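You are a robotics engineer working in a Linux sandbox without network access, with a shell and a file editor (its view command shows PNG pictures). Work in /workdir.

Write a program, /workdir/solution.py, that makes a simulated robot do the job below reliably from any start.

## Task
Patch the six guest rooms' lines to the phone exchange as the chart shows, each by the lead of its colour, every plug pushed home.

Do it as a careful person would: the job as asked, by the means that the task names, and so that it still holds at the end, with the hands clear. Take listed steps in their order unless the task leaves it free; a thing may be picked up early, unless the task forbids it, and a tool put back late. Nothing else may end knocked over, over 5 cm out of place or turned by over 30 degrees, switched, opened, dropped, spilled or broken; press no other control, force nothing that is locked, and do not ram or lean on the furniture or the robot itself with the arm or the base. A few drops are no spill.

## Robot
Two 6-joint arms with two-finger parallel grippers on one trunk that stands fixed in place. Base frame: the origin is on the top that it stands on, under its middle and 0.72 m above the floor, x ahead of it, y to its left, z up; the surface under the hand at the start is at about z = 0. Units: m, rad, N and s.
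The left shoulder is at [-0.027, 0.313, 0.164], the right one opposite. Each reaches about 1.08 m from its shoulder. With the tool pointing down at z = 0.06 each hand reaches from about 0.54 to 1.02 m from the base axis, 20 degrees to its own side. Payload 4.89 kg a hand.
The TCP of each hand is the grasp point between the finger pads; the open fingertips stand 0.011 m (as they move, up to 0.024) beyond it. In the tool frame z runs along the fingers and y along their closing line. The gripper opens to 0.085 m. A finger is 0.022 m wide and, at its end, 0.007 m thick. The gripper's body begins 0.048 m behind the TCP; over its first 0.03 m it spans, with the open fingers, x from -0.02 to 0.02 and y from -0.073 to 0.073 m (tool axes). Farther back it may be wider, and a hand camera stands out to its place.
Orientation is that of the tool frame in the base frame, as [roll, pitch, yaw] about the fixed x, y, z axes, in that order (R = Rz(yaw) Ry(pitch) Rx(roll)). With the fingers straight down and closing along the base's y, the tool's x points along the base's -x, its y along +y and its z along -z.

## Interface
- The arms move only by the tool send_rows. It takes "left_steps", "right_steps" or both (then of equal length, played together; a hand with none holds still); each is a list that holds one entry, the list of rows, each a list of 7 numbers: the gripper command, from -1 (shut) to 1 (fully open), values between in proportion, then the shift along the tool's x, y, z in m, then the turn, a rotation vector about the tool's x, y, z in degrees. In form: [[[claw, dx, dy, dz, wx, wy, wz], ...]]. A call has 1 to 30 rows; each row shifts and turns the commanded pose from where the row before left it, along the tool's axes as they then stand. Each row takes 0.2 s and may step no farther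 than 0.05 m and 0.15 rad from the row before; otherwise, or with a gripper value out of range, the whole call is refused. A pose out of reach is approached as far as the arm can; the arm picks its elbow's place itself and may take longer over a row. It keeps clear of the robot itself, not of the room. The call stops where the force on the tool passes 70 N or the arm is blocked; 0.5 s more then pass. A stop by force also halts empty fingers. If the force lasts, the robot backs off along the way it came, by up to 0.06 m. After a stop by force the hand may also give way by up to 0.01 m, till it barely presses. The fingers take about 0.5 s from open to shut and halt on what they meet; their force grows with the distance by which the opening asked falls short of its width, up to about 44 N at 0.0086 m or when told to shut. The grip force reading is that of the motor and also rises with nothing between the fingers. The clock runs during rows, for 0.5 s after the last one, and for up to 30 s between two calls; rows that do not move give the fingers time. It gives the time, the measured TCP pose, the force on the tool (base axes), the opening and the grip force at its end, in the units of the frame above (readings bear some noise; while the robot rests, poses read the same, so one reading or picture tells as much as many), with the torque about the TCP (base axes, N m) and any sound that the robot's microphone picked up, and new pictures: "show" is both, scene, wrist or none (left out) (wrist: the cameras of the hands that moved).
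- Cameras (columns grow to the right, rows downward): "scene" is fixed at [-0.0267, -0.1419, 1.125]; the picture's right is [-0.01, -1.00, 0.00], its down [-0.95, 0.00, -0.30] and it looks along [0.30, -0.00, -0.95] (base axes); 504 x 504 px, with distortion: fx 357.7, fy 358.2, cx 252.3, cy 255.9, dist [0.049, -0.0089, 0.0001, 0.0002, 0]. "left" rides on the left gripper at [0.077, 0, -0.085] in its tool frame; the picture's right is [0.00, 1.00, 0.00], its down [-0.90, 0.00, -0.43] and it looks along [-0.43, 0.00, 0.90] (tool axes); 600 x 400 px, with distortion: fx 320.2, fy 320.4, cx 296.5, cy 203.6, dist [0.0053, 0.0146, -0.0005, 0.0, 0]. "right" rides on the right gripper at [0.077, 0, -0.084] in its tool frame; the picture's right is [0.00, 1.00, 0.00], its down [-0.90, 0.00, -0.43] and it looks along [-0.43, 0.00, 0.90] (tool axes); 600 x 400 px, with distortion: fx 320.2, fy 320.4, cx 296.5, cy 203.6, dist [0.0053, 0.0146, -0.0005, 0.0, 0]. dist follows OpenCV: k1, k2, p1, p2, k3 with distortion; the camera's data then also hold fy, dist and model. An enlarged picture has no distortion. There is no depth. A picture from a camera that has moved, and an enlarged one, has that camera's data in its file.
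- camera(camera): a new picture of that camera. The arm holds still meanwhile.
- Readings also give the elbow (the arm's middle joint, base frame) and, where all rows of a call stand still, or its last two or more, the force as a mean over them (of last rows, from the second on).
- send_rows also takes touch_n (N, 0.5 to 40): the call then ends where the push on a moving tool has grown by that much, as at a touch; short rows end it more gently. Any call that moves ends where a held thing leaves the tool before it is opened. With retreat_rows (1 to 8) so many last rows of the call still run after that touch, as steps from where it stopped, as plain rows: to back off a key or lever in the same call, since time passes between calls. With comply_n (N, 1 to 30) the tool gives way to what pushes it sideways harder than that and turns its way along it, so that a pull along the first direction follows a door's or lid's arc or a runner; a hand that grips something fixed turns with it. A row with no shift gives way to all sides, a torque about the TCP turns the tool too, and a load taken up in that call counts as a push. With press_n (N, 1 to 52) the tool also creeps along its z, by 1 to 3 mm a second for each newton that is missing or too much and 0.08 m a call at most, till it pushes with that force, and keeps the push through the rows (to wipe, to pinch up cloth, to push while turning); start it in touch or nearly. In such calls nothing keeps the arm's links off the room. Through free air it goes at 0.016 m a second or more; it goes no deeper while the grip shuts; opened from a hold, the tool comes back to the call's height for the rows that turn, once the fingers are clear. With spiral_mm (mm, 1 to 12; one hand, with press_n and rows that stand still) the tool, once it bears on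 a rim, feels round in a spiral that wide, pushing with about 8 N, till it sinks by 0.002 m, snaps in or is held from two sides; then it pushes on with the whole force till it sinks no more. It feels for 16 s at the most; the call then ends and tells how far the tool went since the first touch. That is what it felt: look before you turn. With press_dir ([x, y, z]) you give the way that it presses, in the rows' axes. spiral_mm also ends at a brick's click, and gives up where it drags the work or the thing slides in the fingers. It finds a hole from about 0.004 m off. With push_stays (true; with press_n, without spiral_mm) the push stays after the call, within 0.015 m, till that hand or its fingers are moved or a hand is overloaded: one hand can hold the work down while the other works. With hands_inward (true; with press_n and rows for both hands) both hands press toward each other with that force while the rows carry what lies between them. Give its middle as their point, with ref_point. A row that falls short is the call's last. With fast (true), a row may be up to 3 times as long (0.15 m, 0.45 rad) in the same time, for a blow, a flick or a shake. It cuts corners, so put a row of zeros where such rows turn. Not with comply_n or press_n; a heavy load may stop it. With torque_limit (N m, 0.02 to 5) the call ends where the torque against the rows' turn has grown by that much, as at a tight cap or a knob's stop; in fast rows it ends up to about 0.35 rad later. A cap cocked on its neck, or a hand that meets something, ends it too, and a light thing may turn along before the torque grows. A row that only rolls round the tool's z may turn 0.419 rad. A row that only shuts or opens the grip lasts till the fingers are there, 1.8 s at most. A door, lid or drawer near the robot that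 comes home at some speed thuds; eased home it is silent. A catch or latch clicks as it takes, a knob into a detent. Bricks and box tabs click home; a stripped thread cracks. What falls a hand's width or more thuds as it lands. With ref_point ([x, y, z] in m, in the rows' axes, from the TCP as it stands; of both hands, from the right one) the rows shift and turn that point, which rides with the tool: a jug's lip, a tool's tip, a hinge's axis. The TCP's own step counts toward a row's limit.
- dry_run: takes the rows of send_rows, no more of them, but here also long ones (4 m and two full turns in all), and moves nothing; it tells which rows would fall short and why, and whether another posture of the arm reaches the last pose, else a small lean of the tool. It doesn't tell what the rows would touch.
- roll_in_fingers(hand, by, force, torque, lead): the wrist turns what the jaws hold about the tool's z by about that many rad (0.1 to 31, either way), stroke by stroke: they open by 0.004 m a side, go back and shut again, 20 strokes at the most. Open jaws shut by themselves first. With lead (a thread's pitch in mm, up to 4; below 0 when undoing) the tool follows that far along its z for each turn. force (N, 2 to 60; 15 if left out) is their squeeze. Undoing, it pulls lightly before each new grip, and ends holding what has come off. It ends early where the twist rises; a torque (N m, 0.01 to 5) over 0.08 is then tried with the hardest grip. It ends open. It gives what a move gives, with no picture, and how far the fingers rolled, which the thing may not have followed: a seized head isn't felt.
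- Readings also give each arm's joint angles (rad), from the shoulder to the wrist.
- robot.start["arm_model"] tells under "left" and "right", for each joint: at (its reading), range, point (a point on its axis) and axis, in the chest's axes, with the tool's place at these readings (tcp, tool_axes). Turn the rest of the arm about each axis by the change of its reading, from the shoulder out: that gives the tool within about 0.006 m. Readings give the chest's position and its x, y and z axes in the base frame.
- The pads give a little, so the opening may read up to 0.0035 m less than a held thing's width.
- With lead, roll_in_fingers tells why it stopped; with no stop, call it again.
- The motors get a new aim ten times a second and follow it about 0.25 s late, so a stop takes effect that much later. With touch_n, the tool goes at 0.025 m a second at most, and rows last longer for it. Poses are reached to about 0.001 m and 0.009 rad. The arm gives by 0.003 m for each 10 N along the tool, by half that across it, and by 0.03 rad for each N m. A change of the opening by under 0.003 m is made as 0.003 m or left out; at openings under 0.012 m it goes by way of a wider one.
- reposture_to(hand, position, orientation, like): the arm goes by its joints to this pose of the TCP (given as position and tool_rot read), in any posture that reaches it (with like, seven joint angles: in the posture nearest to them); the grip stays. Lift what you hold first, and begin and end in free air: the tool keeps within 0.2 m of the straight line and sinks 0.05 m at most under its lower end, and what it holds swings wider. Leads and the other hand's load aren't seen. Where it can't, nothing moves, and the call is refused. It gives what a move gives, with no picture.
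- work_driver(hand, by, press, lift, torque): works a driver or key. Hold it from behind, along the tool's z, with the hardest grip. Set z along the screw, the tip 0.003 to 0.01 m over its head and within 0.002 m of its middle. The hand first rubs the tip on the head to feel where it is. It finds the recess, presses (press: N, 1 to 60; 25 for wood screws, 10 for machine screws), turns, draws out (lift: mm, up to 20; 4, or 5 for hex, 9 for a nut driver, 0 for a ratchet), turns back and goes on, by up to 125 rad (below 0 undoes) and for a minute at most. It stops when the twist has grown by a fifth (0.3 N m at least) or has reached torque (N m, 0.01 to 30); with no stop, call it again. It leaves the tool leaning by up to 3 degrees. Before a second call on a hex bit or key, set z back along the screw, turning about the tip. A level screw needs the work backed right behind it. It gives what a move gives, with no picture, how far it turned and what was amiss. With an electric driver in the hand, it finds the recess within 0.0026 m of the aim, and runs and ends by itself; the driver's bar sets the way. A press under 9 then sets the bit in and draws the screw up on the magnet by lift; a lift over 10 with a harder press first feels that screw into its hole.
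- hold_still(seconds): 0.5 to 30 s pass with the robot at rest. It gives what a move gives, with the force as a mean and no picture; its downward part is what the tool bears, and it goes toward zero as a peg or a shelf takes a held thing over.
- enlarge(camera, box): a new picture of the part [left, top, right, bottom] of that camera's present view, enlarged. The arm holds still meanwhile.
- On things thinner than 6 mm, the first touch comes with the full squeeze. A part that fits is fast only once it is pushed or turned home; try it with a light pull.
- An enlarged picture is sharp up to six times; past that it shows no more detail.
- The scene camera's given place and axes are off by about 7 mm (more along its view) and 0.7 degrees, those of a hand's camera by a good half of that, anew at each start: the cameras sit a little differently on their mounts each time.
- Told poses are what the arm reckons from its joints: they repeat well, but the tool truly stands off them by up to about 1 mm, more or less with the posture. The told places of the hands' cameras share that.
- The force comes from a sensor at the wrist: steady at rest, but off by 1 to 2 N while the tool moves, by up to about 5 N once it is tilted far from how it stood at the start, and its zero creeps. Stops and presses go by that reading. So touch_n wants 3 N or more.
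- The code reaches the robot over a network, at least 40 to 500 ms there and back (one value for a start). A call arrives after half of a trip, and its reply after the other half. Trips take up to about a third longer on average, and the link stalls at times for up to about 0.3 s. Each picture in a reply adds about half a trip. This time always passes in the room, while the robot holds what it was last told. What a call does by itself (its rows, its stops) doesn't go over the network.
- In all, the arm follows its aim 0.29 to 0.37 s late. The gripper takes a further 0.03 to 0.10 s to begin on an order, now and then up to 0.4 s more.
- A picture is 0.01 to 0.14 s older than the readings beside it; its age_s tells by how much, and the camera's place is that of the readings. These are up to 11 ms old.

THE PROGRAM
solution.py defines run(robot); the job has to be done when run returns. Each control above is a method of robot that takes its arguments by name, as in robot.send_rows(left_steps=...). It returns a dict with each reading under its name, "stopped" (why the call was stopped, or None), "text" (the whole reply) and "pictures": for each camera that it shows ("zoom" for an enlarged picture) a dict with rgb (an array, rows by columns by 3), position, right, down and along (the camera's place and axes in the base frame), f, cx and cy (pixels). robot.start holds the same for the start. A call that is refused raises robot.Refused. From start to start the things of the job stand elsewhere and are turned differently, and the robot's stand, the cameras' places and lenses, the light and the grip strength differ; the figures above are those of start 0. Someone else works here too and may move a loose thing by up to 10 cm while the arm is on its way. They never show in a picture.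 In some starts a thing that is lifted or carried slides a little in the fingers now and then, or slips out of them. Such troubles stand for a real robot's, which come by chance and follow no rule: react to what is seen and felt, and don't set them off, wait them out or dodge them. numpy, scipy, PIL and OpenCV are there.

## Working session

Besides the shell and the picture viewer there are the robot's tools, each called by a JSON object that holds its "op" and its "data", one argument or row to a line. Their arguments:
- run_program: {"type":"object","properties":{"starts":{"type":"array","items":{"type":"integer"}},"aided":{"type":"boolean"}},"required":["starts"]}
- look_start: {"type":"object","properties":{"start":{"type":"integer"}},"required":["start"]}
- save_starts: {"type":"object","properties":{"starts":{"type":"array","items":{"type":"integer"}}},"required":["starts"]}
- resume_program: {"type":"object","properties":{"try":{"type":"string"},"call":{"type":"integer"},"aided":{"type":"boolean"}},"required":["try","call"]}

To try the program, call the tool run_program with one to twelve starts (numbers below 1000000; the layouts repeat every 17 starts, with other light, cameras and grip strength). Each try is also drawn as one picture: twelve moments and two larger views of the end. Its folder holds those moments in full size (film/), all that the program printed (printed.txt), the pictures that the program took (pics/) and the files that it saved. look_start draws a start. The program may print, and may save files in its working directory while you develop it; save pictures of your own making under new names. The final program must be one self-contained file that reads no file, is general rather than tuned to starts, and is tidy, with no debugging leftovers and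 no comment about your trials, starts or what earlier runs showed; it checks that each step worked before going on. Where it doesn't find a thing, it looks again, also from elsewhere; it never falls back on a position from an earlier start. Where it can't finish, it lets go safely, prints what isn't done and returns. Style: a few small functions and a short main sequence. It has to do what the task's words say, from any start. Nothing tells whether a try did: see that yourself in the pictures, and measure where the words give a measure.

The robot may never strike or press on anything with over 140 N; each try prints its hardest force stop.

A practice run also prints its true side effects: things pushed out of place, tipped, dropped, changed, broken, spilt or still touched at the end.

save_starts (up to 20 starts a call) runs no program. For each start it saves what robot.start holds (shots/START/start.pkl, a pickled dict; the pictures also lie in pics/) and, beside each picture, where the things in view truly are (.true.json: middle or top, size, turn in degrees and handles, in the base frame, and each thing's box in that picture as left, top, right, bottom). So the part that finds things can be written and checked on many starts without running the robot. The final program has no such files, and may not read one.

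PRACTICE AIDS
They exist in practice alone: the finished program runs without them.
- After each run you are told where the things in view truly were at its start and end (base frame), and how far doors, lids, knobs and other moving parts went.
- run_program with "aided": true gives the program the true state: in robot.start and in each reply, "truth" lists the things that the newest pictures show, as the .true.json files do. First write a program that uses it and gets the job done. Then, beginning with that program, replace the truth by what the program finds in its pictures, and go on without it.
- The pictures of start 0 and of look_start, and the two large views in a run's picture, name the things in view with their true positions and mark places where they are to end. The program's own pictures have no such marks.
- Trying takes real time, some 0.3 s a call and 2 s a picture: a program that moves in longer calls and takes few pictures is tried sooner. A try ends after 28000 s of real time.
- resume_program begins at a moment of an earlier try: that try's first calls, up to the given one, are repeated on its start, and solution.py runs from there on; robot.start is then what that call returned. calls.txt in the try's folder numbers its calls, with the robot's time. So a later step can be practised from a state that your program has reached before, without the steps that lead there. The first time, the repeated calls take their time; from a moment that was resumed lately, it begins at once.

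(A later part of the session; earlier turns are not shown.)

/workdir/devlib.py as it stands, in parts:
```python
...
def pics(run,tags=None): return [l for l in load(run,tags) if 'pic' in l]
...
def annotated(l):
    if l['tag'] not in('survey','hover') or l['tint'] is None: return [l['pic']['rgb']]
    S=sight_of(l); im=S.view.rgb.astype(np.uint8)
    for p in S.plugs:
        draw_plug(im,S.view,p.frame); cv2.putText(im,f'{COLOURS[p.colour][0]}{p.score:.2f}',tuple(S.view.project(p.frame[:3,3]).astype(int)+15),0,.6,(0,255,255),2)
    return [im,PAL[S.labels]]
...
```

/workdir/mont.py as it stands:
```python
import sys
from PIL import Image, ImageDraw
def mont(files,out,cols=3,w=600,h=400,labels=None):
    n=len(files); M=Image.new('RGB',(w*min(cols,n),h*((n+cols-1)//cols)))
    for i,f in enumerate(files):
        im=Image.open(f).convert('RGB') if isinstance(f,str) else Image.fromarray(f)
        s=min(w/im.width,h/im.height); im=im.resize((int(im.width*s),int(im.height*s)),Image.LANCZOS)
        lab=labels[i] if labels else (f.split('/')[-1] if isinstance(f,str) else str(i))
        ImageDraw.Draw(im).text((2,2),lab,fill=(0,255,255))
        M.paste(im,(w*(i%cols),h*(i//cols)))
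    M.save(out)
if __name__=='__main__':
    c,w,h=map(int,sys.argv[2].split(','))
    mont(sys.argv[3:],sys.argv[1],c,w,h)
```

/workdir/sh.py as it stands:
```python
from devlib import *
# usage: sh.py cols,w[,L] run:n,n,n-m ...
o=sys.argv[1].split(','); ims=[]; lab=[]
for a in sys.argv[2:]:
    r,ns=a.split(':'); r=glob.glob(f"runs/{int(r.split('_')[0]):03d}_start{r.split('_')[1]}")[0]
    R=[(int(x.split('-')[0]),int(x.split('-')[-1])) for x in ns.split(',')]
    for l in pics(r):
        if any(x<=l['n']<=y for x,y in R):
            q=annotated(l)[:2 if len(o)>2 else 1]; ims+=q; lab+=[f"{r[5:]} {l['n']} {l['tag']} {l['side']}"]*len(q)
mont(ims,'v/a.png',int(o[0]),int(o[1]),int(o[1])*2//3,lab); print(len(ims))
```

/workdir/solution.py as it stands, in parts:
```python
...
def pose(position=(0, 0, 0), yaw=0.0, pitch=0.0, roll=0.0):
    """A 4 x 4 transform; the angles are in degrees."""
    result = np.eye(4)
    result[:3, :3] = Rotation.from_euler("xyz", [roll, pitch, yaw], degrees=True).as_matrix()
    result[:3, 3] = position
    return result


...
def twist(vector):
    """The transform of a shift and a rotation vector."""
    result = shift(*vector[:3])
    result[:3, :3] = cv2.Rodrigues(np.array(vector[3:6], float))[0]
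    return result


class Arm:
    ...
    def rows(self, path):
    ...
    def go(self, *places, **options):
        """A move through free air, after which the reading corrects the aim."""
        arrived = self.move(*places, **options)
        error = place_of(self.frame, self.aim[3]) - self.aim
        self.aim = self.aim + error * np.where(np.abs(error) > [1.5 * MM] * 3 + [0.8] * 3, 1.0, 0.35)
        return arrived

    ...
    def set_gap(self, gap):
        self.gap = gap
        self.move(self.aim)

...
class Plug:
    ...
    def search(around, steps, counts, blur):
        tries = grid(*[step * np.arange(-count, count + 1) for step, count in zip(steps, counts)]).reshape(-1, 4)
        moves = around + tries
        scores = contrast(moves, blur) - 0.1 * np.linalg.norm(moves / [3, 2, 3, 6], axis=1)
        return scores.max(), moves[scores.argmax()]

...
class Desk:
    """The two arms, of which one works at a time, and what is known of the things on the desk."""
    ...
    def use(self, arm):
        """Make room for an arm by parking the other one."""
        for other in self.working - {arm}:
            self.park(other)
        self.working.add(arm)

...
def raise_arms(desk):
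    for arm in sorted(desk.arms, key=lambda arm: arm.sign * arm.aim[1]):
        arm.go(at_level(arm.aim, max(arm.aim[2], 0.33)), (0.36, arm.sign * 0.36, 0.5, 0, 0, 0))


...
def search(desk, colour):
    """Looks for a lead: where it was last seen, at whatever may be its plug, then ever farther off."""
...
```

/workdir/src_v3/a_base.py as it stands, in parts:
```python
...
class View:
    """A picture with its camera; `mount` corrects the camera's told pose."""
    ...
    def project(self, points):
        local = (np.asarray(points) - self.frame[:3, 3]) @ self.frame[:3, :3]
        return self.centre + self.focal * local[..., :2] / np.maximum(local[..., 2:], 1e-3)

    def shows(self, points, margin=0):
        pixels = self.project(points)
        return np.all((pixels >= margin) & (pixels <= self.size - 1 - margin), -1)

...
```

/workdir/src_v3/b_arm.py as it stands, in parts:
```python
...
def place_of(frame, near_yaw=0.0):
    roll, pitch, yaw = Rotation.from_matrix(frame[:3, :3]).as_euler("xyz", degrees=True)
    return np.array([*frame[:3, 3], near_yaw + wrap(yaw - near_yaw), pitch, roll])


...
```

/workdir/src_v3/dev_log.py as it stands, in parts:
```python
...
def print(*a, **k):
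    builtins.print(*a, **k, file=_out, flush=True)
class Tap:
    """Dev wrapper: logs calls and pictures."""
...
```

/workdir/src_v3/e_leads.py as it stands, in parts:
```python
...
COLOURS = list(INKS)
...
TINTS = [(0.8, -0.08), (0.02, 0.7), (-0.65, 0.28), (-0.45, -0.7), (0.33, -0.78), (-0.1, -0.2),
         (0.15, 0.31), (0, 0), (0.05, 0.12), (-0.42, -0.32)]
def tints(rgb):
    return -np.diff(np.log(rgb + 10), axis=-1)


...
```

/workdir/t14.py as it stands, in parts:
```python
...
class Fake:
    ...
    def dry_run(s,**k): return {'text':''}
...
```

```bash
cd /workdir && python3 - <<'E'
from devlib import *
ims=[];lab=[]
l=[x for x in pics('016_start11') if x['n']==711][0]; ims+=annotated(l)[1:]; lab+=['711']
for r,ns in (('016_start11',(509,536,550)),('016_start12',(401,436,516,))):
    for x in pics(r):
        if x['n'] in ns: ims.append(x['pic']['rgb']); lab.append(f"{r} {x['n']}")
L=pics('016_start12'); print([(x['n'],x['tag']) for x in L if 266<x['n']<335 or x['n']>738])
for x in L:
    if 293<x['n']<300: ims.append(annotated(x)[0]); lab.append(f"12 {x['n']}")
mont(ims,'v/a.png',3,480,320,lab)
E
```

```text
[(269, 'survey'), (272, 'hover'), (284, 'held'), (296, 'survey'), (299, 'hover'), (302, 'survey'), (305, 'hover'), (308, 'survey'), (311, 'hover'), (314, 'survey'), (317, 'hover'), (320, 'survey'), (333, 'survey'), (741, 'survey'), (744, 'survey'), (747, 'survey'), (750, 'survey'), (761, 'survey'), (764, 'survey'), (767, 'survey'), (770, 'survey'), (775, 'survey'), (780, 'survey'), (785, 'survey'), (790, 'survey'), (793, 'survey'), (796, 'survey'), (800, 'hover'), (803, 'survey'), (808, 'survey'), (817, 'survey'), (820, 'survey'), (837, 'survey'), (840, 'survey'), (843, 'survey'), (846, 'survey'), (849, 'survey'), (852, 'survey'), (855, 'survey'), (860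, 'survey'), (865, 'survey'), (870, 'survey')]
```

View /workdir/v/a.png

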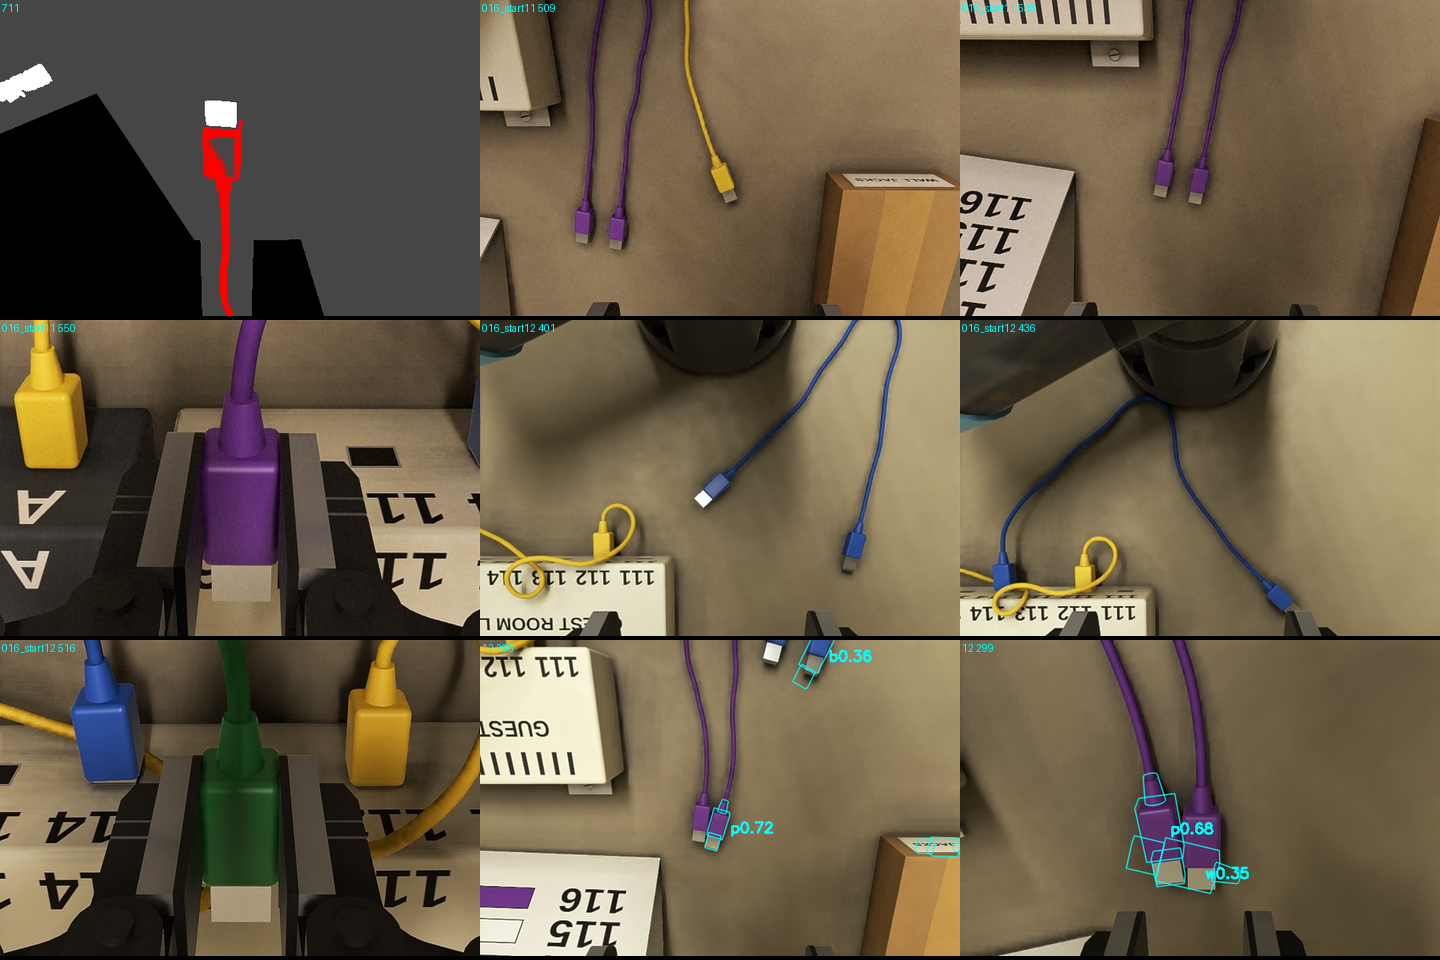

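```bash
cd /workdir && awk '$1>240 && $1<470' runs/016_start12/dry.txt | cut -c1-170; echo; awk '$1>410 && $1<560' runs/016_start11/dry.txt | cut -c1-140 | sed 's/hand would fall short//' | awk '$1>512'; python3 sh.py 3,480 16_12:741,744,761,800,803 16_16:592-601,740-744
```

```text
253 left hand would fall short: row 16, 17, 18, 19 (row 16: the arm would meet the robot's body; short by 0.02 m and 0.035 rad; another posture of the arm reaches the las
254 left hand would fall short: row 19, 20 (row 19: the arm would meet the robot's body; short by 0.021 m and 0.035 rad; another posture of the arm reaches the last pose)
278 left hand would fall short: row 8, 9, 10, 11, 12, 13, 14, 15, 16 (row 8: the arm would meet the robot's body; short by 0.006 m and 0.0 rad; another posture of the arm
279 left hand would fall short: row 9, 10, 11, 12, 13, 14, 15 (row 9: the arm would meet the robot's body; short by 0.003 m and 0.0 rad; another posture of the arm reache
280 left hand would fall short: row 9, 10 (row 9: the arm would meet the robot's body; short by 0.012 m and 0.035 rad; another posture of the arm reaches the last pose)
357 left hand would fall short: row 16, 17 (row 16: the arm would meet the robot's body; short by 0.011 m and 0.0 rad; no clear posture reaches the last pose from here; i
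358 left hand would fall short: row 21, 22 (row 21: the arm would meet the robot's body; short by 0.011 m and 0.0 rad; no clear posture reaches the last pose from here; i
359 left hand would fall short: row 24, 25 (row 24: the arm would meet the robot's body; short by 0.011 m and 0.0 rad; no clear posture reaches the last pose from here; i
360 left hand would fall short: row 21, 22 (row 21: the arm would meet the robot's body; short by 0.011 m and 0.0 rad; no clear posture reaches the last pose from here; i
368 left hand would fall short: row 9, 10 (row 9: the arm would meet the robot's body; short by 0.009 m and 0.0 rad; no clear posture reaches the last pose from here; it 
369 left hand would fall short: row 11, 12 (row 11: the arm would meet the robot's body; short by 0.009 m and 0.0 rad; no clear posture reaches the last pose from here; i
370 left hand would fall short: row 11, 12 (row 11: the arm would meet the robot's body; short by 0.009 m and 0.0 rad; no clear posture reaches the last pose from here; i
371 left hand would fall short: row 13, 14 (row 13: the arm would meet the robot's body; short by 0.009 m and 0.0 rad; no clear posture reaches the last pose from here; i
381 left hand would fall short: row 5, 6, 7, 8, 9, 10, 11, 12, 13, 14, 15, 16, 17, 18, 19, 20, 21, 22, 23, 24 (row 5: the arm would meet the robot's body; short by 0.022 
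395 left hand would fall short: row 25, 26, 27 (row 25: the arm would meet the robot's body; short by 0.005 m and 0.0 rad; no clear posture reaches the last pose from her
396 left hand would fall short: row 21, 22, 23, 24, 25 (row 21: the arm would meet the robot's body; short by 0.027 m and 0.0 rad; no clear posture reaches the last pose 
397 left hand would fall short: row 21, 22, 23 (row 21: the arm would meet the robot's body; short by 0.004 m and 0.0 rad; no clear posture reaches the last pose from her
398 left hand would fall short: row 23, 24, 25, 26, 27 (row 23: the arm would meet the robot's body; short by 0.026 m and 0.0 rad; no clear posture reaches the last pose 
404 right hand would fall short: row 7, 8, 9, 10, 11, 12, 13, 14, 15, 16, 17, 18, 19 (row 7: the arm would meet the other arm; short by 0.004 m and 0.0 rad; another postu
427 right hand would fall short: row 10, 11, 12, 13, 14, 15, 16, 17, 18, 19, 20, 21, 22, 23, 24, 25 (row 10: the arm would meet the other arm; short by 0.021 m and 0.0 ra
430 left hand would fall short: row 24, 25, 26, 27 (row 24: the arm would meet the robot's body; short by 0.015 m and 0.0 rad; no clear posture reaches the last pose from
431 left hand would fall short: row 25, 26, 27, 28 (row 25: the arm would meet the robot's body; short by 0.007 m and 0.0 rad; no clear posture reaches the last pose from
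432 left hand would fall short: row 22, 23, 24, 25 (row 22: the arm would meet the robot's body; short by 0.017 m and 0.0 rad; no clear posture reaches the last pose from
433 left hand would fall short: row 25, 26, 27, 28 (row 25: the arm would meet the robot's body; short by 0.007 m and 0.0 rad; no clear posture reaches the last pose from
445 left hand would fall short: row 5, 6, 7, 8, 9, 10, 11, 12, 13, 14, 15, 16, 17 (row 5: the arm would meet the robot's body; short by 0.022 m and 0.035 rad; another pos
446 left hand would fall short: row 4, 5, 6, 7, 8, 9, 10, 11, 12, 13, 14, 15 (row 4: the arm would meet the robot's body; short by 0.021 m and 0.035 rad; another posture 
447 left hand would fall short: row 5, 6, 7, 8, 9, 10 (row 5: the arm would meet the robot's body; short by 0.007 m and 0.017 rad; another posture of the arm reaches the 

518 left : row 13, 14, 15, 16, 17, 18, 19, 20, 21, 22, 23, 24 (row 13: the arm would meet the robot's body; short by 0.
519 left : row 12, 13, 14, 15, 16, 17, 18, 19, 20, 21, 22 (row 12: the arm would meet the robot's body; short by 0.022 
520 left : row 12, 13, 14, 15, 16, 17, 18, 19, 20, 21, 22, 23, 24, 25, 28, 29 (row 12: the arm would meet the robot's b
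545 left : row 10, 11, 12, 13, 14, 15, 16 (row 10: the arm would meet the robot's body; short by 0.014 m and 0.0 rad; a
546 left : row 11, 12, 13, 14, 15, 16, 17 (row 11: the arm would meet the robot's body; short by 0.016 m and 0.017 rad;
547 left : row 12, 13, 14, 15, 16, 17, 18, 19 (row 12: the arm would meet the robot's body; short by 0.003 m and 0.0 ra
9
```

View /workdir/v/a.png

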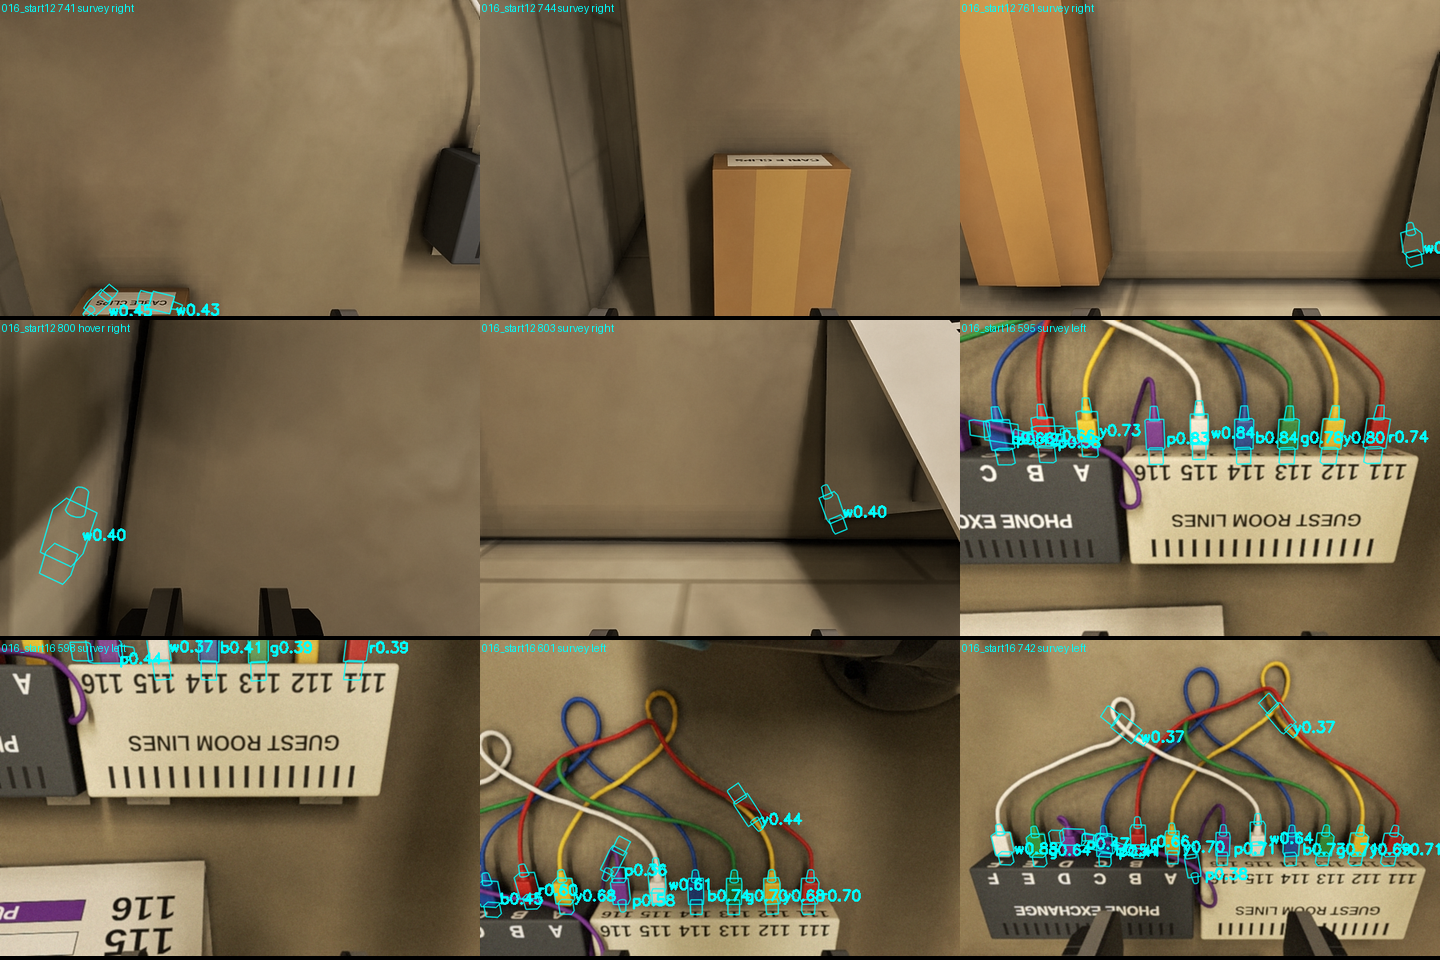

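```bash
cd /workdir && python3 lg.py 16_16 -a | head -8 | cut -c1-130; grep breaks runs/016_start16/out.txt; grep -A9 "red -> room 111  call 6[0-9][0-9]" runs/016_start15/out.txt | cut -c1-130; python3 - <<'E'
from devlib import *
ims=[];lab=[]
L=pics('016_start16'); S=[x for x in L if x['tag']=='survey']
for x in S[2:4]: ims.append(x['pic']['rgb']); lab.append(f"16 {x['n']}")
L=pics('016_start15'); print([(x['n'],x['tag']) for x in L if x['n']>555])
for x in [x for x in L if x['n']>559 and x['tag'] in('held','hover')]: ims.append(x['pic']['rgb']); lab.append(f"15 {x['n']} {x['tag']}")
mont(ims,'v/a.png',3,480,320,lab)
E
```

```text
== runs/016_start16
blue>114@244 | left direct 0.86 [88 342 7] [9 0 0] 0.02 true [0.9 0 -0 ] 90 | took 0.0148 32.9 | held 0.35 x 0.7 z -0.7 pitch 0.7 
blue>C@269 | left direct 0.86 [18 325 7] [39 0 0] 0.026000000000000002 true [0.3 -0.4 -0 ] 90 | took 0.0148 32.4 | held 0.65 x -1.
yellow>112@296 | left direct 0.87 [-19 436 7] [6 0 0] 0.02 true [0.3 -0.7 -0 ] 90 | took 0.0151 32.7 | held 0.13 x 0.0 z -0.3 pitc
yellow>A@321 | left direct 0.92 [-18 461 7] [56 0 0] 0.026000000000000002 true [-0.4 -0.7 -0 ] 90 | took 0.0151 32.9 | held 0.80 x
purple>116@348 | left direct 0.87 [198 160 7] [32 0 0] 0.02 true [0.7 -0.6 -0 ] 90 | took 0.0148 32.6 | held 0.28 x 0.2 z 0.3 pitc
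purple>D@371 | left direct 0.92 [140 195 7] [73 0 0] 0.02 true [-1 -0.2 -0 ] 88 | took 0.0148 32.9 | held 0.60 x -0.8 z -0.6 pitch
green>E@395 | right direct 0.91 [105 -295 7] [0 0 0] 0.02 true [-1.2 -0.7 -0 ] 90 | took 0.0148 32.5 | held 0.32 x -1.4 z -2.8 pit
breaks {'red': 0.0, 'yellow': 0.0, 'green': 0.0, 'blue': 0.0, 'purple': 1.0, 'white': 0.0}
red -> room 111  call 651 t 1118.9
  grasp left direct score 0.82 [-144.   51.    7.] [-124.    0.    0.] 0.026000000000000002 true [-0.8 -0.7  2. ] 82
  took 0.0151 32.8
  held 0.32 x -0.8 z 0.6 pitch 5.0 gap 0.0151 true [-1.  -0.7  0.9] 85
    push -3.0 -> -3.4 [0.4 0.6 0.4] heard: snap
    push 6.0 -> 5.2 [-3.  -0.6 -2.4] heard: snap
    push 20.0 -> 13.4 [-24.9   1.7   4.3] heard: snap
    push 13.4 -> 13.4 [ 0.3  0.3 -3.7] heard: snap
  in at 0.0 0.0
inspect room 111 red 0.69 0.4 0.3
[(562, 'survey'), (565, 'hover'), (574, 'held'), (583, 'survey'), (586, 'hover'), (599, 'survey'), (604, 'hover'), (654, 'survey'), (657, 'hover'), (665, 'held'), (677, 'survey'), (682, 'survey'), (687, 'survey')]
```

View /workdir/v/a.png

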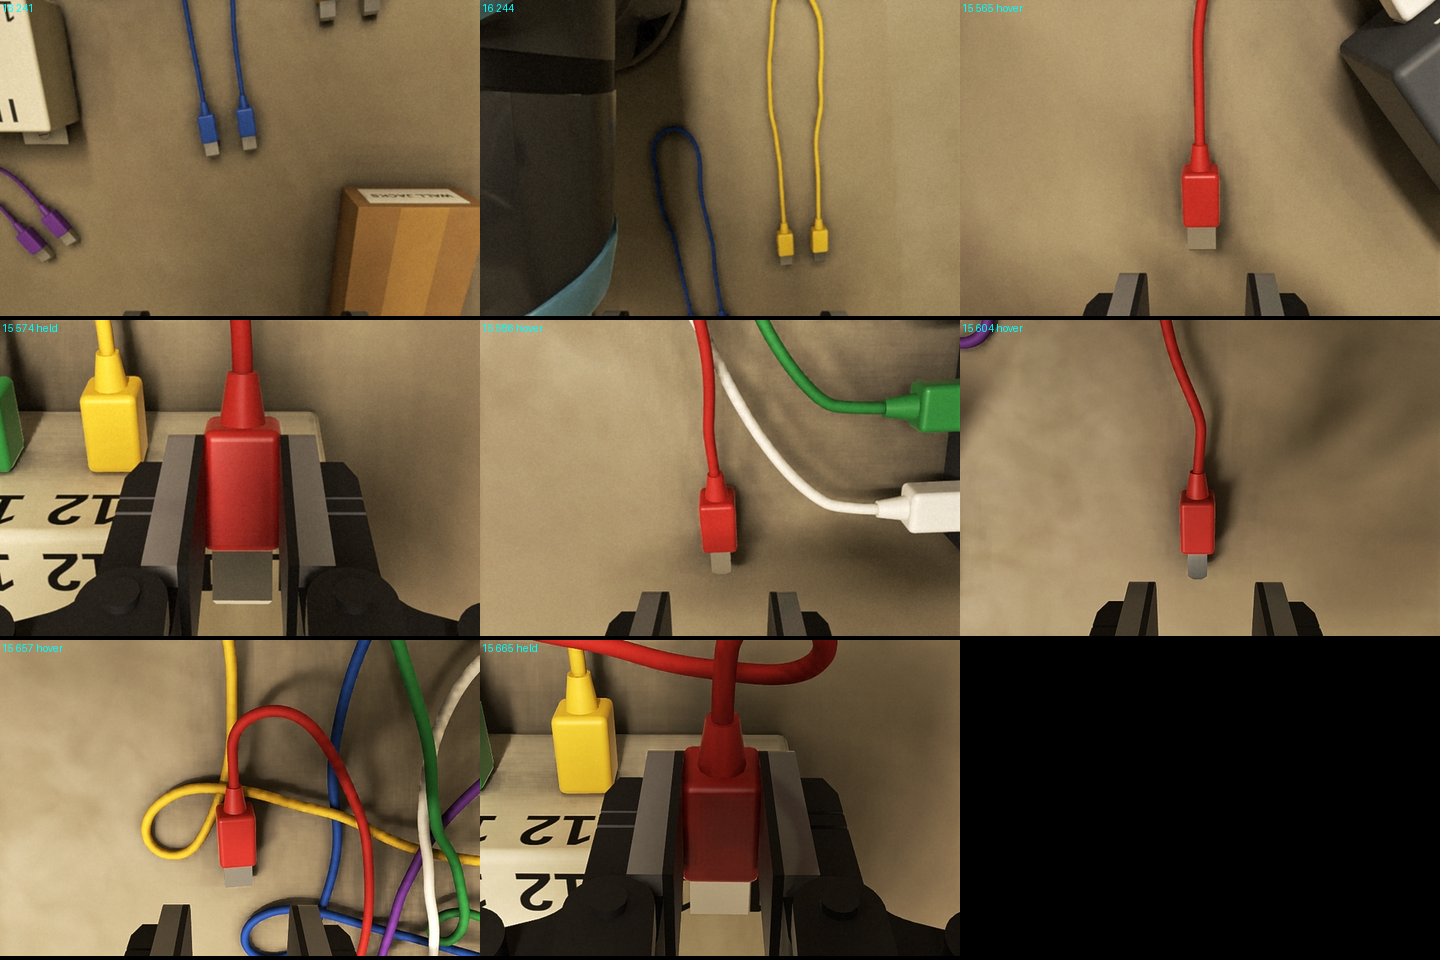

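```bash
cd /workdir && sed -n 803,818p runs/016_start12/calls.txt | cut -c1-260; awk '$1>800 && $1<822' runs/016_start12/dry.txt | cut -c1-170; grep -n "!! 81" runs/016_start12/out.txt; python3 - <<'E'
from devlib import *
for x in pics('016_start12'):
    if 800<x['n']<821:
        s=x['state']; print(x['n'],x['side'],place_of(x['hand']),[ (k,s[k]) for k in s if 'position' in k and 'chest' not in k or 'elbow' in k or 'joint' in k])
E
```

```text
803 1603.6 s enlarge
804 1604.7 s dry_run
805 1609.6 s send_rows
806 1610.0 s dry_run
807 1615.0 s send_rows
808 1615.3 s enlarge
809 1619.6 s dry_run
810 1621.9 s send_rows
811 1623.8 s send_rows
812 1626.2 s send_rows
813 1626.7 s dry_run
814 1631.7 s send_rows
815 1632.0 s dry_run
816 1637.7 s send_rows
817 1638.0 s enlarge
818 1640.2 s dry_run
216:   !! 810 ['stopped in row 8 (left hand): the arm was blocked; the commanded pose is now the measured one']
217:   !! 811 ['stopped in row 2 (left hand): the arm was blocked (hand on something outside); the commanded pose is now the measured one']
803 right [ 0.66 -0.07  0.26  0.32  0.    0.09] [('left_position', [0.2692, 0.1501, 0.6212]), ('left_joint angles', [0.51, -0.147, 0.0, 0.929, 0.784, 1.573, 0.51]), ('left_elbow', [0.002, 0.4438, 0.5841]), ('right_position', [0.6598, -0.0748, 0.2815]), ('right_joint angles', [0.326, 0.457, 0.0, 1.169, 1.627, 1.567, 0.321]), ('right_elbow', [0.235, -0.3531, 0.545]), ("right joints allow a turn about the tool's z of", [2.618, -3.316])]
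808 left [ 0.67  0.03  0.26  0.09 -0.11  0.09] [('left_position', [0.6657, 0.0311, 0.2839]), ('left_joint angles', [0.384, 0.531, 0.0, 1.051, 1.583, 1.574, 0.387]), ('left_elbow', [0.257, 0.3331, 0.5302]), ('right_position', [0.2708, -0.15, 0.6213]), ('right_joint angles', [0.503, -0.143, 0.0, 0.923, 0.778, 1.566, 0.504]), ('right_elbow', [0.0039, -0.443, 0.5848]), ("left joints allow a turn about the tool's z of", [3.316, -2.618])]
817 right [ 0.35  0.27  0.18 -0.21 14.9   0.09] [('left_position', [0.2704, 0.1502, 0.6209]), ('left_joint angles', [0.504, -0.145, 0.0, 0.925, 0.78, 1.569, 0.504]), ('left_elbow', [0.0032, 0.4432, 0.5849]), ('right_position', [0.3556, 0.2672, 0.1974]), ('right_joint angles', [0.916, 0.7, 0.0, 0.977, 1.518, 1.363, 0.904]), ('right_elbow', [0.2208, -0.198, 0.489]), ("right joints allow a turn about the tool's z of", [2.094, -3.84])]
820 right [ 0.35  0.03  0.18 -0.32 15.01  0.21] [('left_position', [0.2703, 0.15, 0.621]), ('left_joint angles', [0.506, -0.145, 0.0, 0.925, 0.78, 1.569, 0.506]), ('left_elbow', [0.0032, 0.4432, 0.5849]), ('right_position', [0.3547, 0.0327, 0.1966]), ('right_joint angles', [0.667, 0.216, 0.0, 1.686, 1.7, 1.407, 0.654]), ('right_elbow', [0.1281, -0.3579, 0.579]), ("right joints allow a turn about the tool's z of", [2.269, -3.665])]
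```

```bash
cd /workdir && cat > src/x_exp.py.txt <<'E'


import re
def run(robot):
    robot = Tap(robot)
    desk = Desk(robot)
    raise_arms(desk)
    arm = desk.arms[0]
    desk.use(arm)
    arm.go((0.40, 0.42, 0.3, 0, 0, 0))
    arm.set_gap(0.015)
    for az in (-60, -35, -10, 15, 40):
        d = np.array([np.cos(np.radians(az)), np.sin(np.radians(az)), 0])
        for yaw in (-90, -45, 0, 40, 75):
            out = []
            for tilt in (0, 15, 30, 45):
                path = []
                for r in np.arange(0.33, 0.085, -0.01):
                    f = twist([0, 0, 0, *(np.radians(tilt) * np.cross([0, 0, 1], d))]) @ pose(yaw=yaw)
                    f[:3, 3] = np.array([*arm.base, 0.085]) + r * d
                    path.append(place_of(f, yaw))
                t = robot.dry_run(left_steps=[arm.rows(path)])['text']
                m = re.search(r'fall short: row (\d+)', t)
                out.append(34 - int(m.group(1)) if m else 8)
            print(az, yaw, out)
E
cat src/[a-z]_*.py src/dev_log.py src/x_exp.py.txt > solution.py
```

```text
(no output)
```

{"op": "run_program", "data": {
  "starts": [12],
  "aided": true
}}

```text
start 12: the program ran to its end; ended at 49 s after 108 calls; force stops 0; side effects: none; picture: runs/017_start12/film.png
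truly, at the start (base frame, m): red patch lead middle [0.343, -0.277, 0.003]; red phone plug middle [0.453, -0.213, 0.007], turned -70.0 degrees; red phone plug middle [0.462, -0.247, 0.007], turned -63.0 degrees; yellow patch lead middle [0.433, 0.529, 0.003]; yellow phone plug middle [0.519, 0.495, 0.007], turned -69.0 degrees; yellow phone plug middle [0.531, 0.463, 0.007], turned -69.0 degrees; green patch lead middle [0.373, -0.102, 0.003]; green phone plug middle [0.496, -0.067, 0.007], turned -92.0 degrees; green phone plug middle [0.495, -0.101, 0.007], turned -92.0 degrees; blue patch lead middle [0.171, 0.558, 0.003]; blue phone plug middle [0.296, 0.544, 0.007], turned -104.0 degrees; blue phone plug middle [0.288, 0.511, 0.007], turned -104.0 degrees; white patch lead middle [0.258, -0.322, 0.004]; white phone plug middle [0.375, -0.276, 0.007], turned -77.0 degrees; white phone plug middle [0.381, -0.3, 0.007], turned -73.0 degrees; purple patch lead middle [0.327, 0.483, 0.003]
truly, at the end (base frame, m): red patch lead middle [0.343, -0.277, 0.003]; red phone plug middle [0.453, -0.213, 0.007], turned -70.0 degrees; red phone plug middle [0.462, -0.247, 0.007], turned -63.0 degrees; yellow patch lead middle [0.433, 0.529, 0.003]; yellow phone plug middle [0.519, 0.495, 0.007], turned -69.0 degrees; yellow phone plug middle [0.531, 0.463, 0.007], turned -69.0 degrees; green patch lead middle [0.373, -0.102, 0.003]; green phone plug middle [0.496, -0.067, 0.007], turned -92.0 degrees; green phone plug middle [0.495, -0.101, 0.007], turned -92.0 degrees; blue patch lead middle [0.171, 0.558, 0.003]; blue phone plug middle [0.296, 0.544, 0.007], turned -104.0 degrees; blue phone plug middle [0.288, 0.511, 0.007], turned -104.0 degrees; white patch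 lead middle [0.258, -0.322, 0.004]; white phone plug middle [0.375, -0.276, 0.007], turned -77.0 degrees; white phone plug middle [0.381, -0.3, 0.007], turned -73.0 degrees; purple patch lead middle [0.327, 0.483, 0.003]
```

```bash
cd /workdir && cat runs/017_start12/out.txt; cut -d'(' -f2 runs/017_start12/dry.txt | cut -d';' -f1 | cut -d: -f2 | sort | uniq -c
```

```text
-60 -90 [20, 15, 11, 9]
-60 -45 [20, 14, 10, 9]
-60 0 [21, 16, 12, 9]
-60 40 [19, 14, 10, 9]
-60 75 [20, 15, 11, 9]
-35 -90 [20, 15, 11, 8]
-35 -45 [19, 15, 11, 9]
-35 0 [21, 16, 11, 9]
-35 40 [20, 15, 11, 9]
-35 75 [19, 15, 10, 9]
-10 -90 [19, 14, 10, 8]
-10 -45 [20, 15, 11, 8]
-10 0 [20, 14, 10, 8]
-10 40 [21, 16, 12, 8]
-10 75 [19, 15, 11, 9]
15 -90 [19, 14, 10, 9]
15 -45 [20, 15, 11, 9]
15 0 [19, 15, 11, 9]
15 40 [21, 16, 10, 9]
15 75 [21, 16, 12, 9]
40 -90 [19, 14, 10, 9]
40 -45 [19, 13, 10, 9]
40 0 [20, 15, 11, 9]
40 40 [18, 14, 11, 9]
40 75 [21, 16, 11, 9]
     95  the arm would meet the robot's body
```

```bash
cd /workdir && python3 - <<'E'
from devlib import *
l=[x for x in pics('016_start11') if x['n']==711][0]
v=View(l['pic'],l['mount']); T=tints(v.rgb)-l['tint']; print(l['tint'])
for p in ((285,180),(285,195),(275,210),(265,200),(330,200),(280,135)): print(p,v.rgb[p[1],p[0]],T[p[1]-2:p[1]+3,p[0]-2:p[0]+3].mean((0,1)))
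# tint of top face of true plugs, and whiteness
R={c:[] for c in COLOURS}
for d in sorted(glob.glob('runs/01[56]_start*')):
  for l in pics(d,('hover','survey')):
    if l['tint'] is None: continue
    v=View(l['pic'],l['mount'])
    for t in l['truth']:
        if 'phone plug' in t['name'] and t['centre'][2]<.012 and v.shows(t['centre'],30):
            u,w=np.round(v.project(np.add(t['centre'],[0,0,.007])-.003*np.array([np.cos(np.radians(t['yaw']+90)),np.sin(np.radians(t['yaw']+90)),0]))).astype(int)
            c=v.rgb[w-2:w+3,u-2:u+3].mean((0,1)); bg=np.median(v.rgb[max(0,w-70):w+70,max(0,u-70):u+70].reshape(-1,3),0)
            R[t['name'].split()[0]].append([*(tints(c)-l['tint']),(np.log(c+10)-np.log(bg+10))@[-.6,0,1],np.log(c[2]+10)-np.log(bg[2]+10)])
for c,r in R.items():
    if r: print(c,len(r)); print(np.percentile(r,[0,2,10,50,90,98,100],axis=0).T[:4 if c=='white' else 2])
E
```

```text
[0.13 0.25]
(285, 180) [232. 143. 132.] [ 0.33 -0.16]
(285, 195) [233. 138. 129.] [ 0.36 -0.18]
(275, 210) [232. 132. 122.] [ 0.41 -0.17]
(265, 200) [227. 128. 118.] [ 0.41 -0.17]
(330, 200) [176. 157. 129.] [-0.02 -0.06]
(280, 135) [254. 252. 253.] [-0.13 -0.25]
red 214
[[-0.07  0.39  0.71  1.1   1.15  1.18  1.21]
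 [-0.18 -0.17 -0.15 -0.08 -0.05 -0.03 -0.01]]
yellow 215
[[-0.08 -0.07  0.    0.07  0.15  0.17  0.18]
 [-0.16 -0.15  0.76  0.98  1.03  1.07  1.11]]
green 179
[[-1.01 -0.98 -0.96 -0.9  -0.64 -0.47 -0.36]
 [ 0.02  0.12  0.27  0.46  0.49  0.52  0.53]]
blue 178
[[-0.66 -0.65 -0.61 -0.57 -0.46 -0.27  0.03]
 [-0.92 -0.92 -0.9  -0.86 -0.81 -0.61  0.26]]
purple 48
[[ 0.25  0.29  0.39  0.43  0.47  0.54  0.54]
 [-1.1  -1.1  -1.06 -0.98 -0.86 -0.74 -0.72]]
white 153
[[-0.17 -0.14 -0.12 -0.1  -0.08 -0.06 -0.06]
 [-0.27 -0.25 -0.23 -0.2  -0.16 -0.12 -0.11]
 [ 0.25  0.46  0.49  0.53  0.57  0.6   0.6 ]
 [ 0.22  0.76  0.8   0.86  0.94  1.01  1.06]]
```

```bash
cd /workdir && python3 - <<'E'
from devlib import *
ims=[];lab=[]
for d in sorted(glob.glob('runs/01[56]_start*')):
  for l in pics(d,('hover','survey')):
    if l['tint'] is None: continue
    v=View(l['pic'],l['mount'])
    for t in l['truth']:
        if 'phone plug' in t['name'] and t['centre'][2]<.012 and v.shows(t['centre'],30):
            u,w=np.round(v.project(np.add(t['centre'],[0,0,.007])-.003*np.array([np.cos(np.radians(t['yaw']+90)),np.sin(np.radians(t['yaw']+90)),0]))).astype(int)
            c=v.rgb[w-2:w+3,u-2:u+3].mean((0,1)); k=cdist([tints(c)-l['tint']],TINTS).argmin()
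            if k!=COLOURS.index(t['name'].split()[0]) and not (d.endswith('016_start11') and l['n']>712):
                ims.append(v.rgb[max(0,w-50):w+50,max(0,u-50):u+50].astype(np.uint8)); lab.append(f"{d[6:8]}_{d[14:]} {l['n']} {t['name'][0]}")
mont(ims[:24],'v/a.png',8,150,150,lab[:24]); print(len(ims))
E
```

```text
19
```

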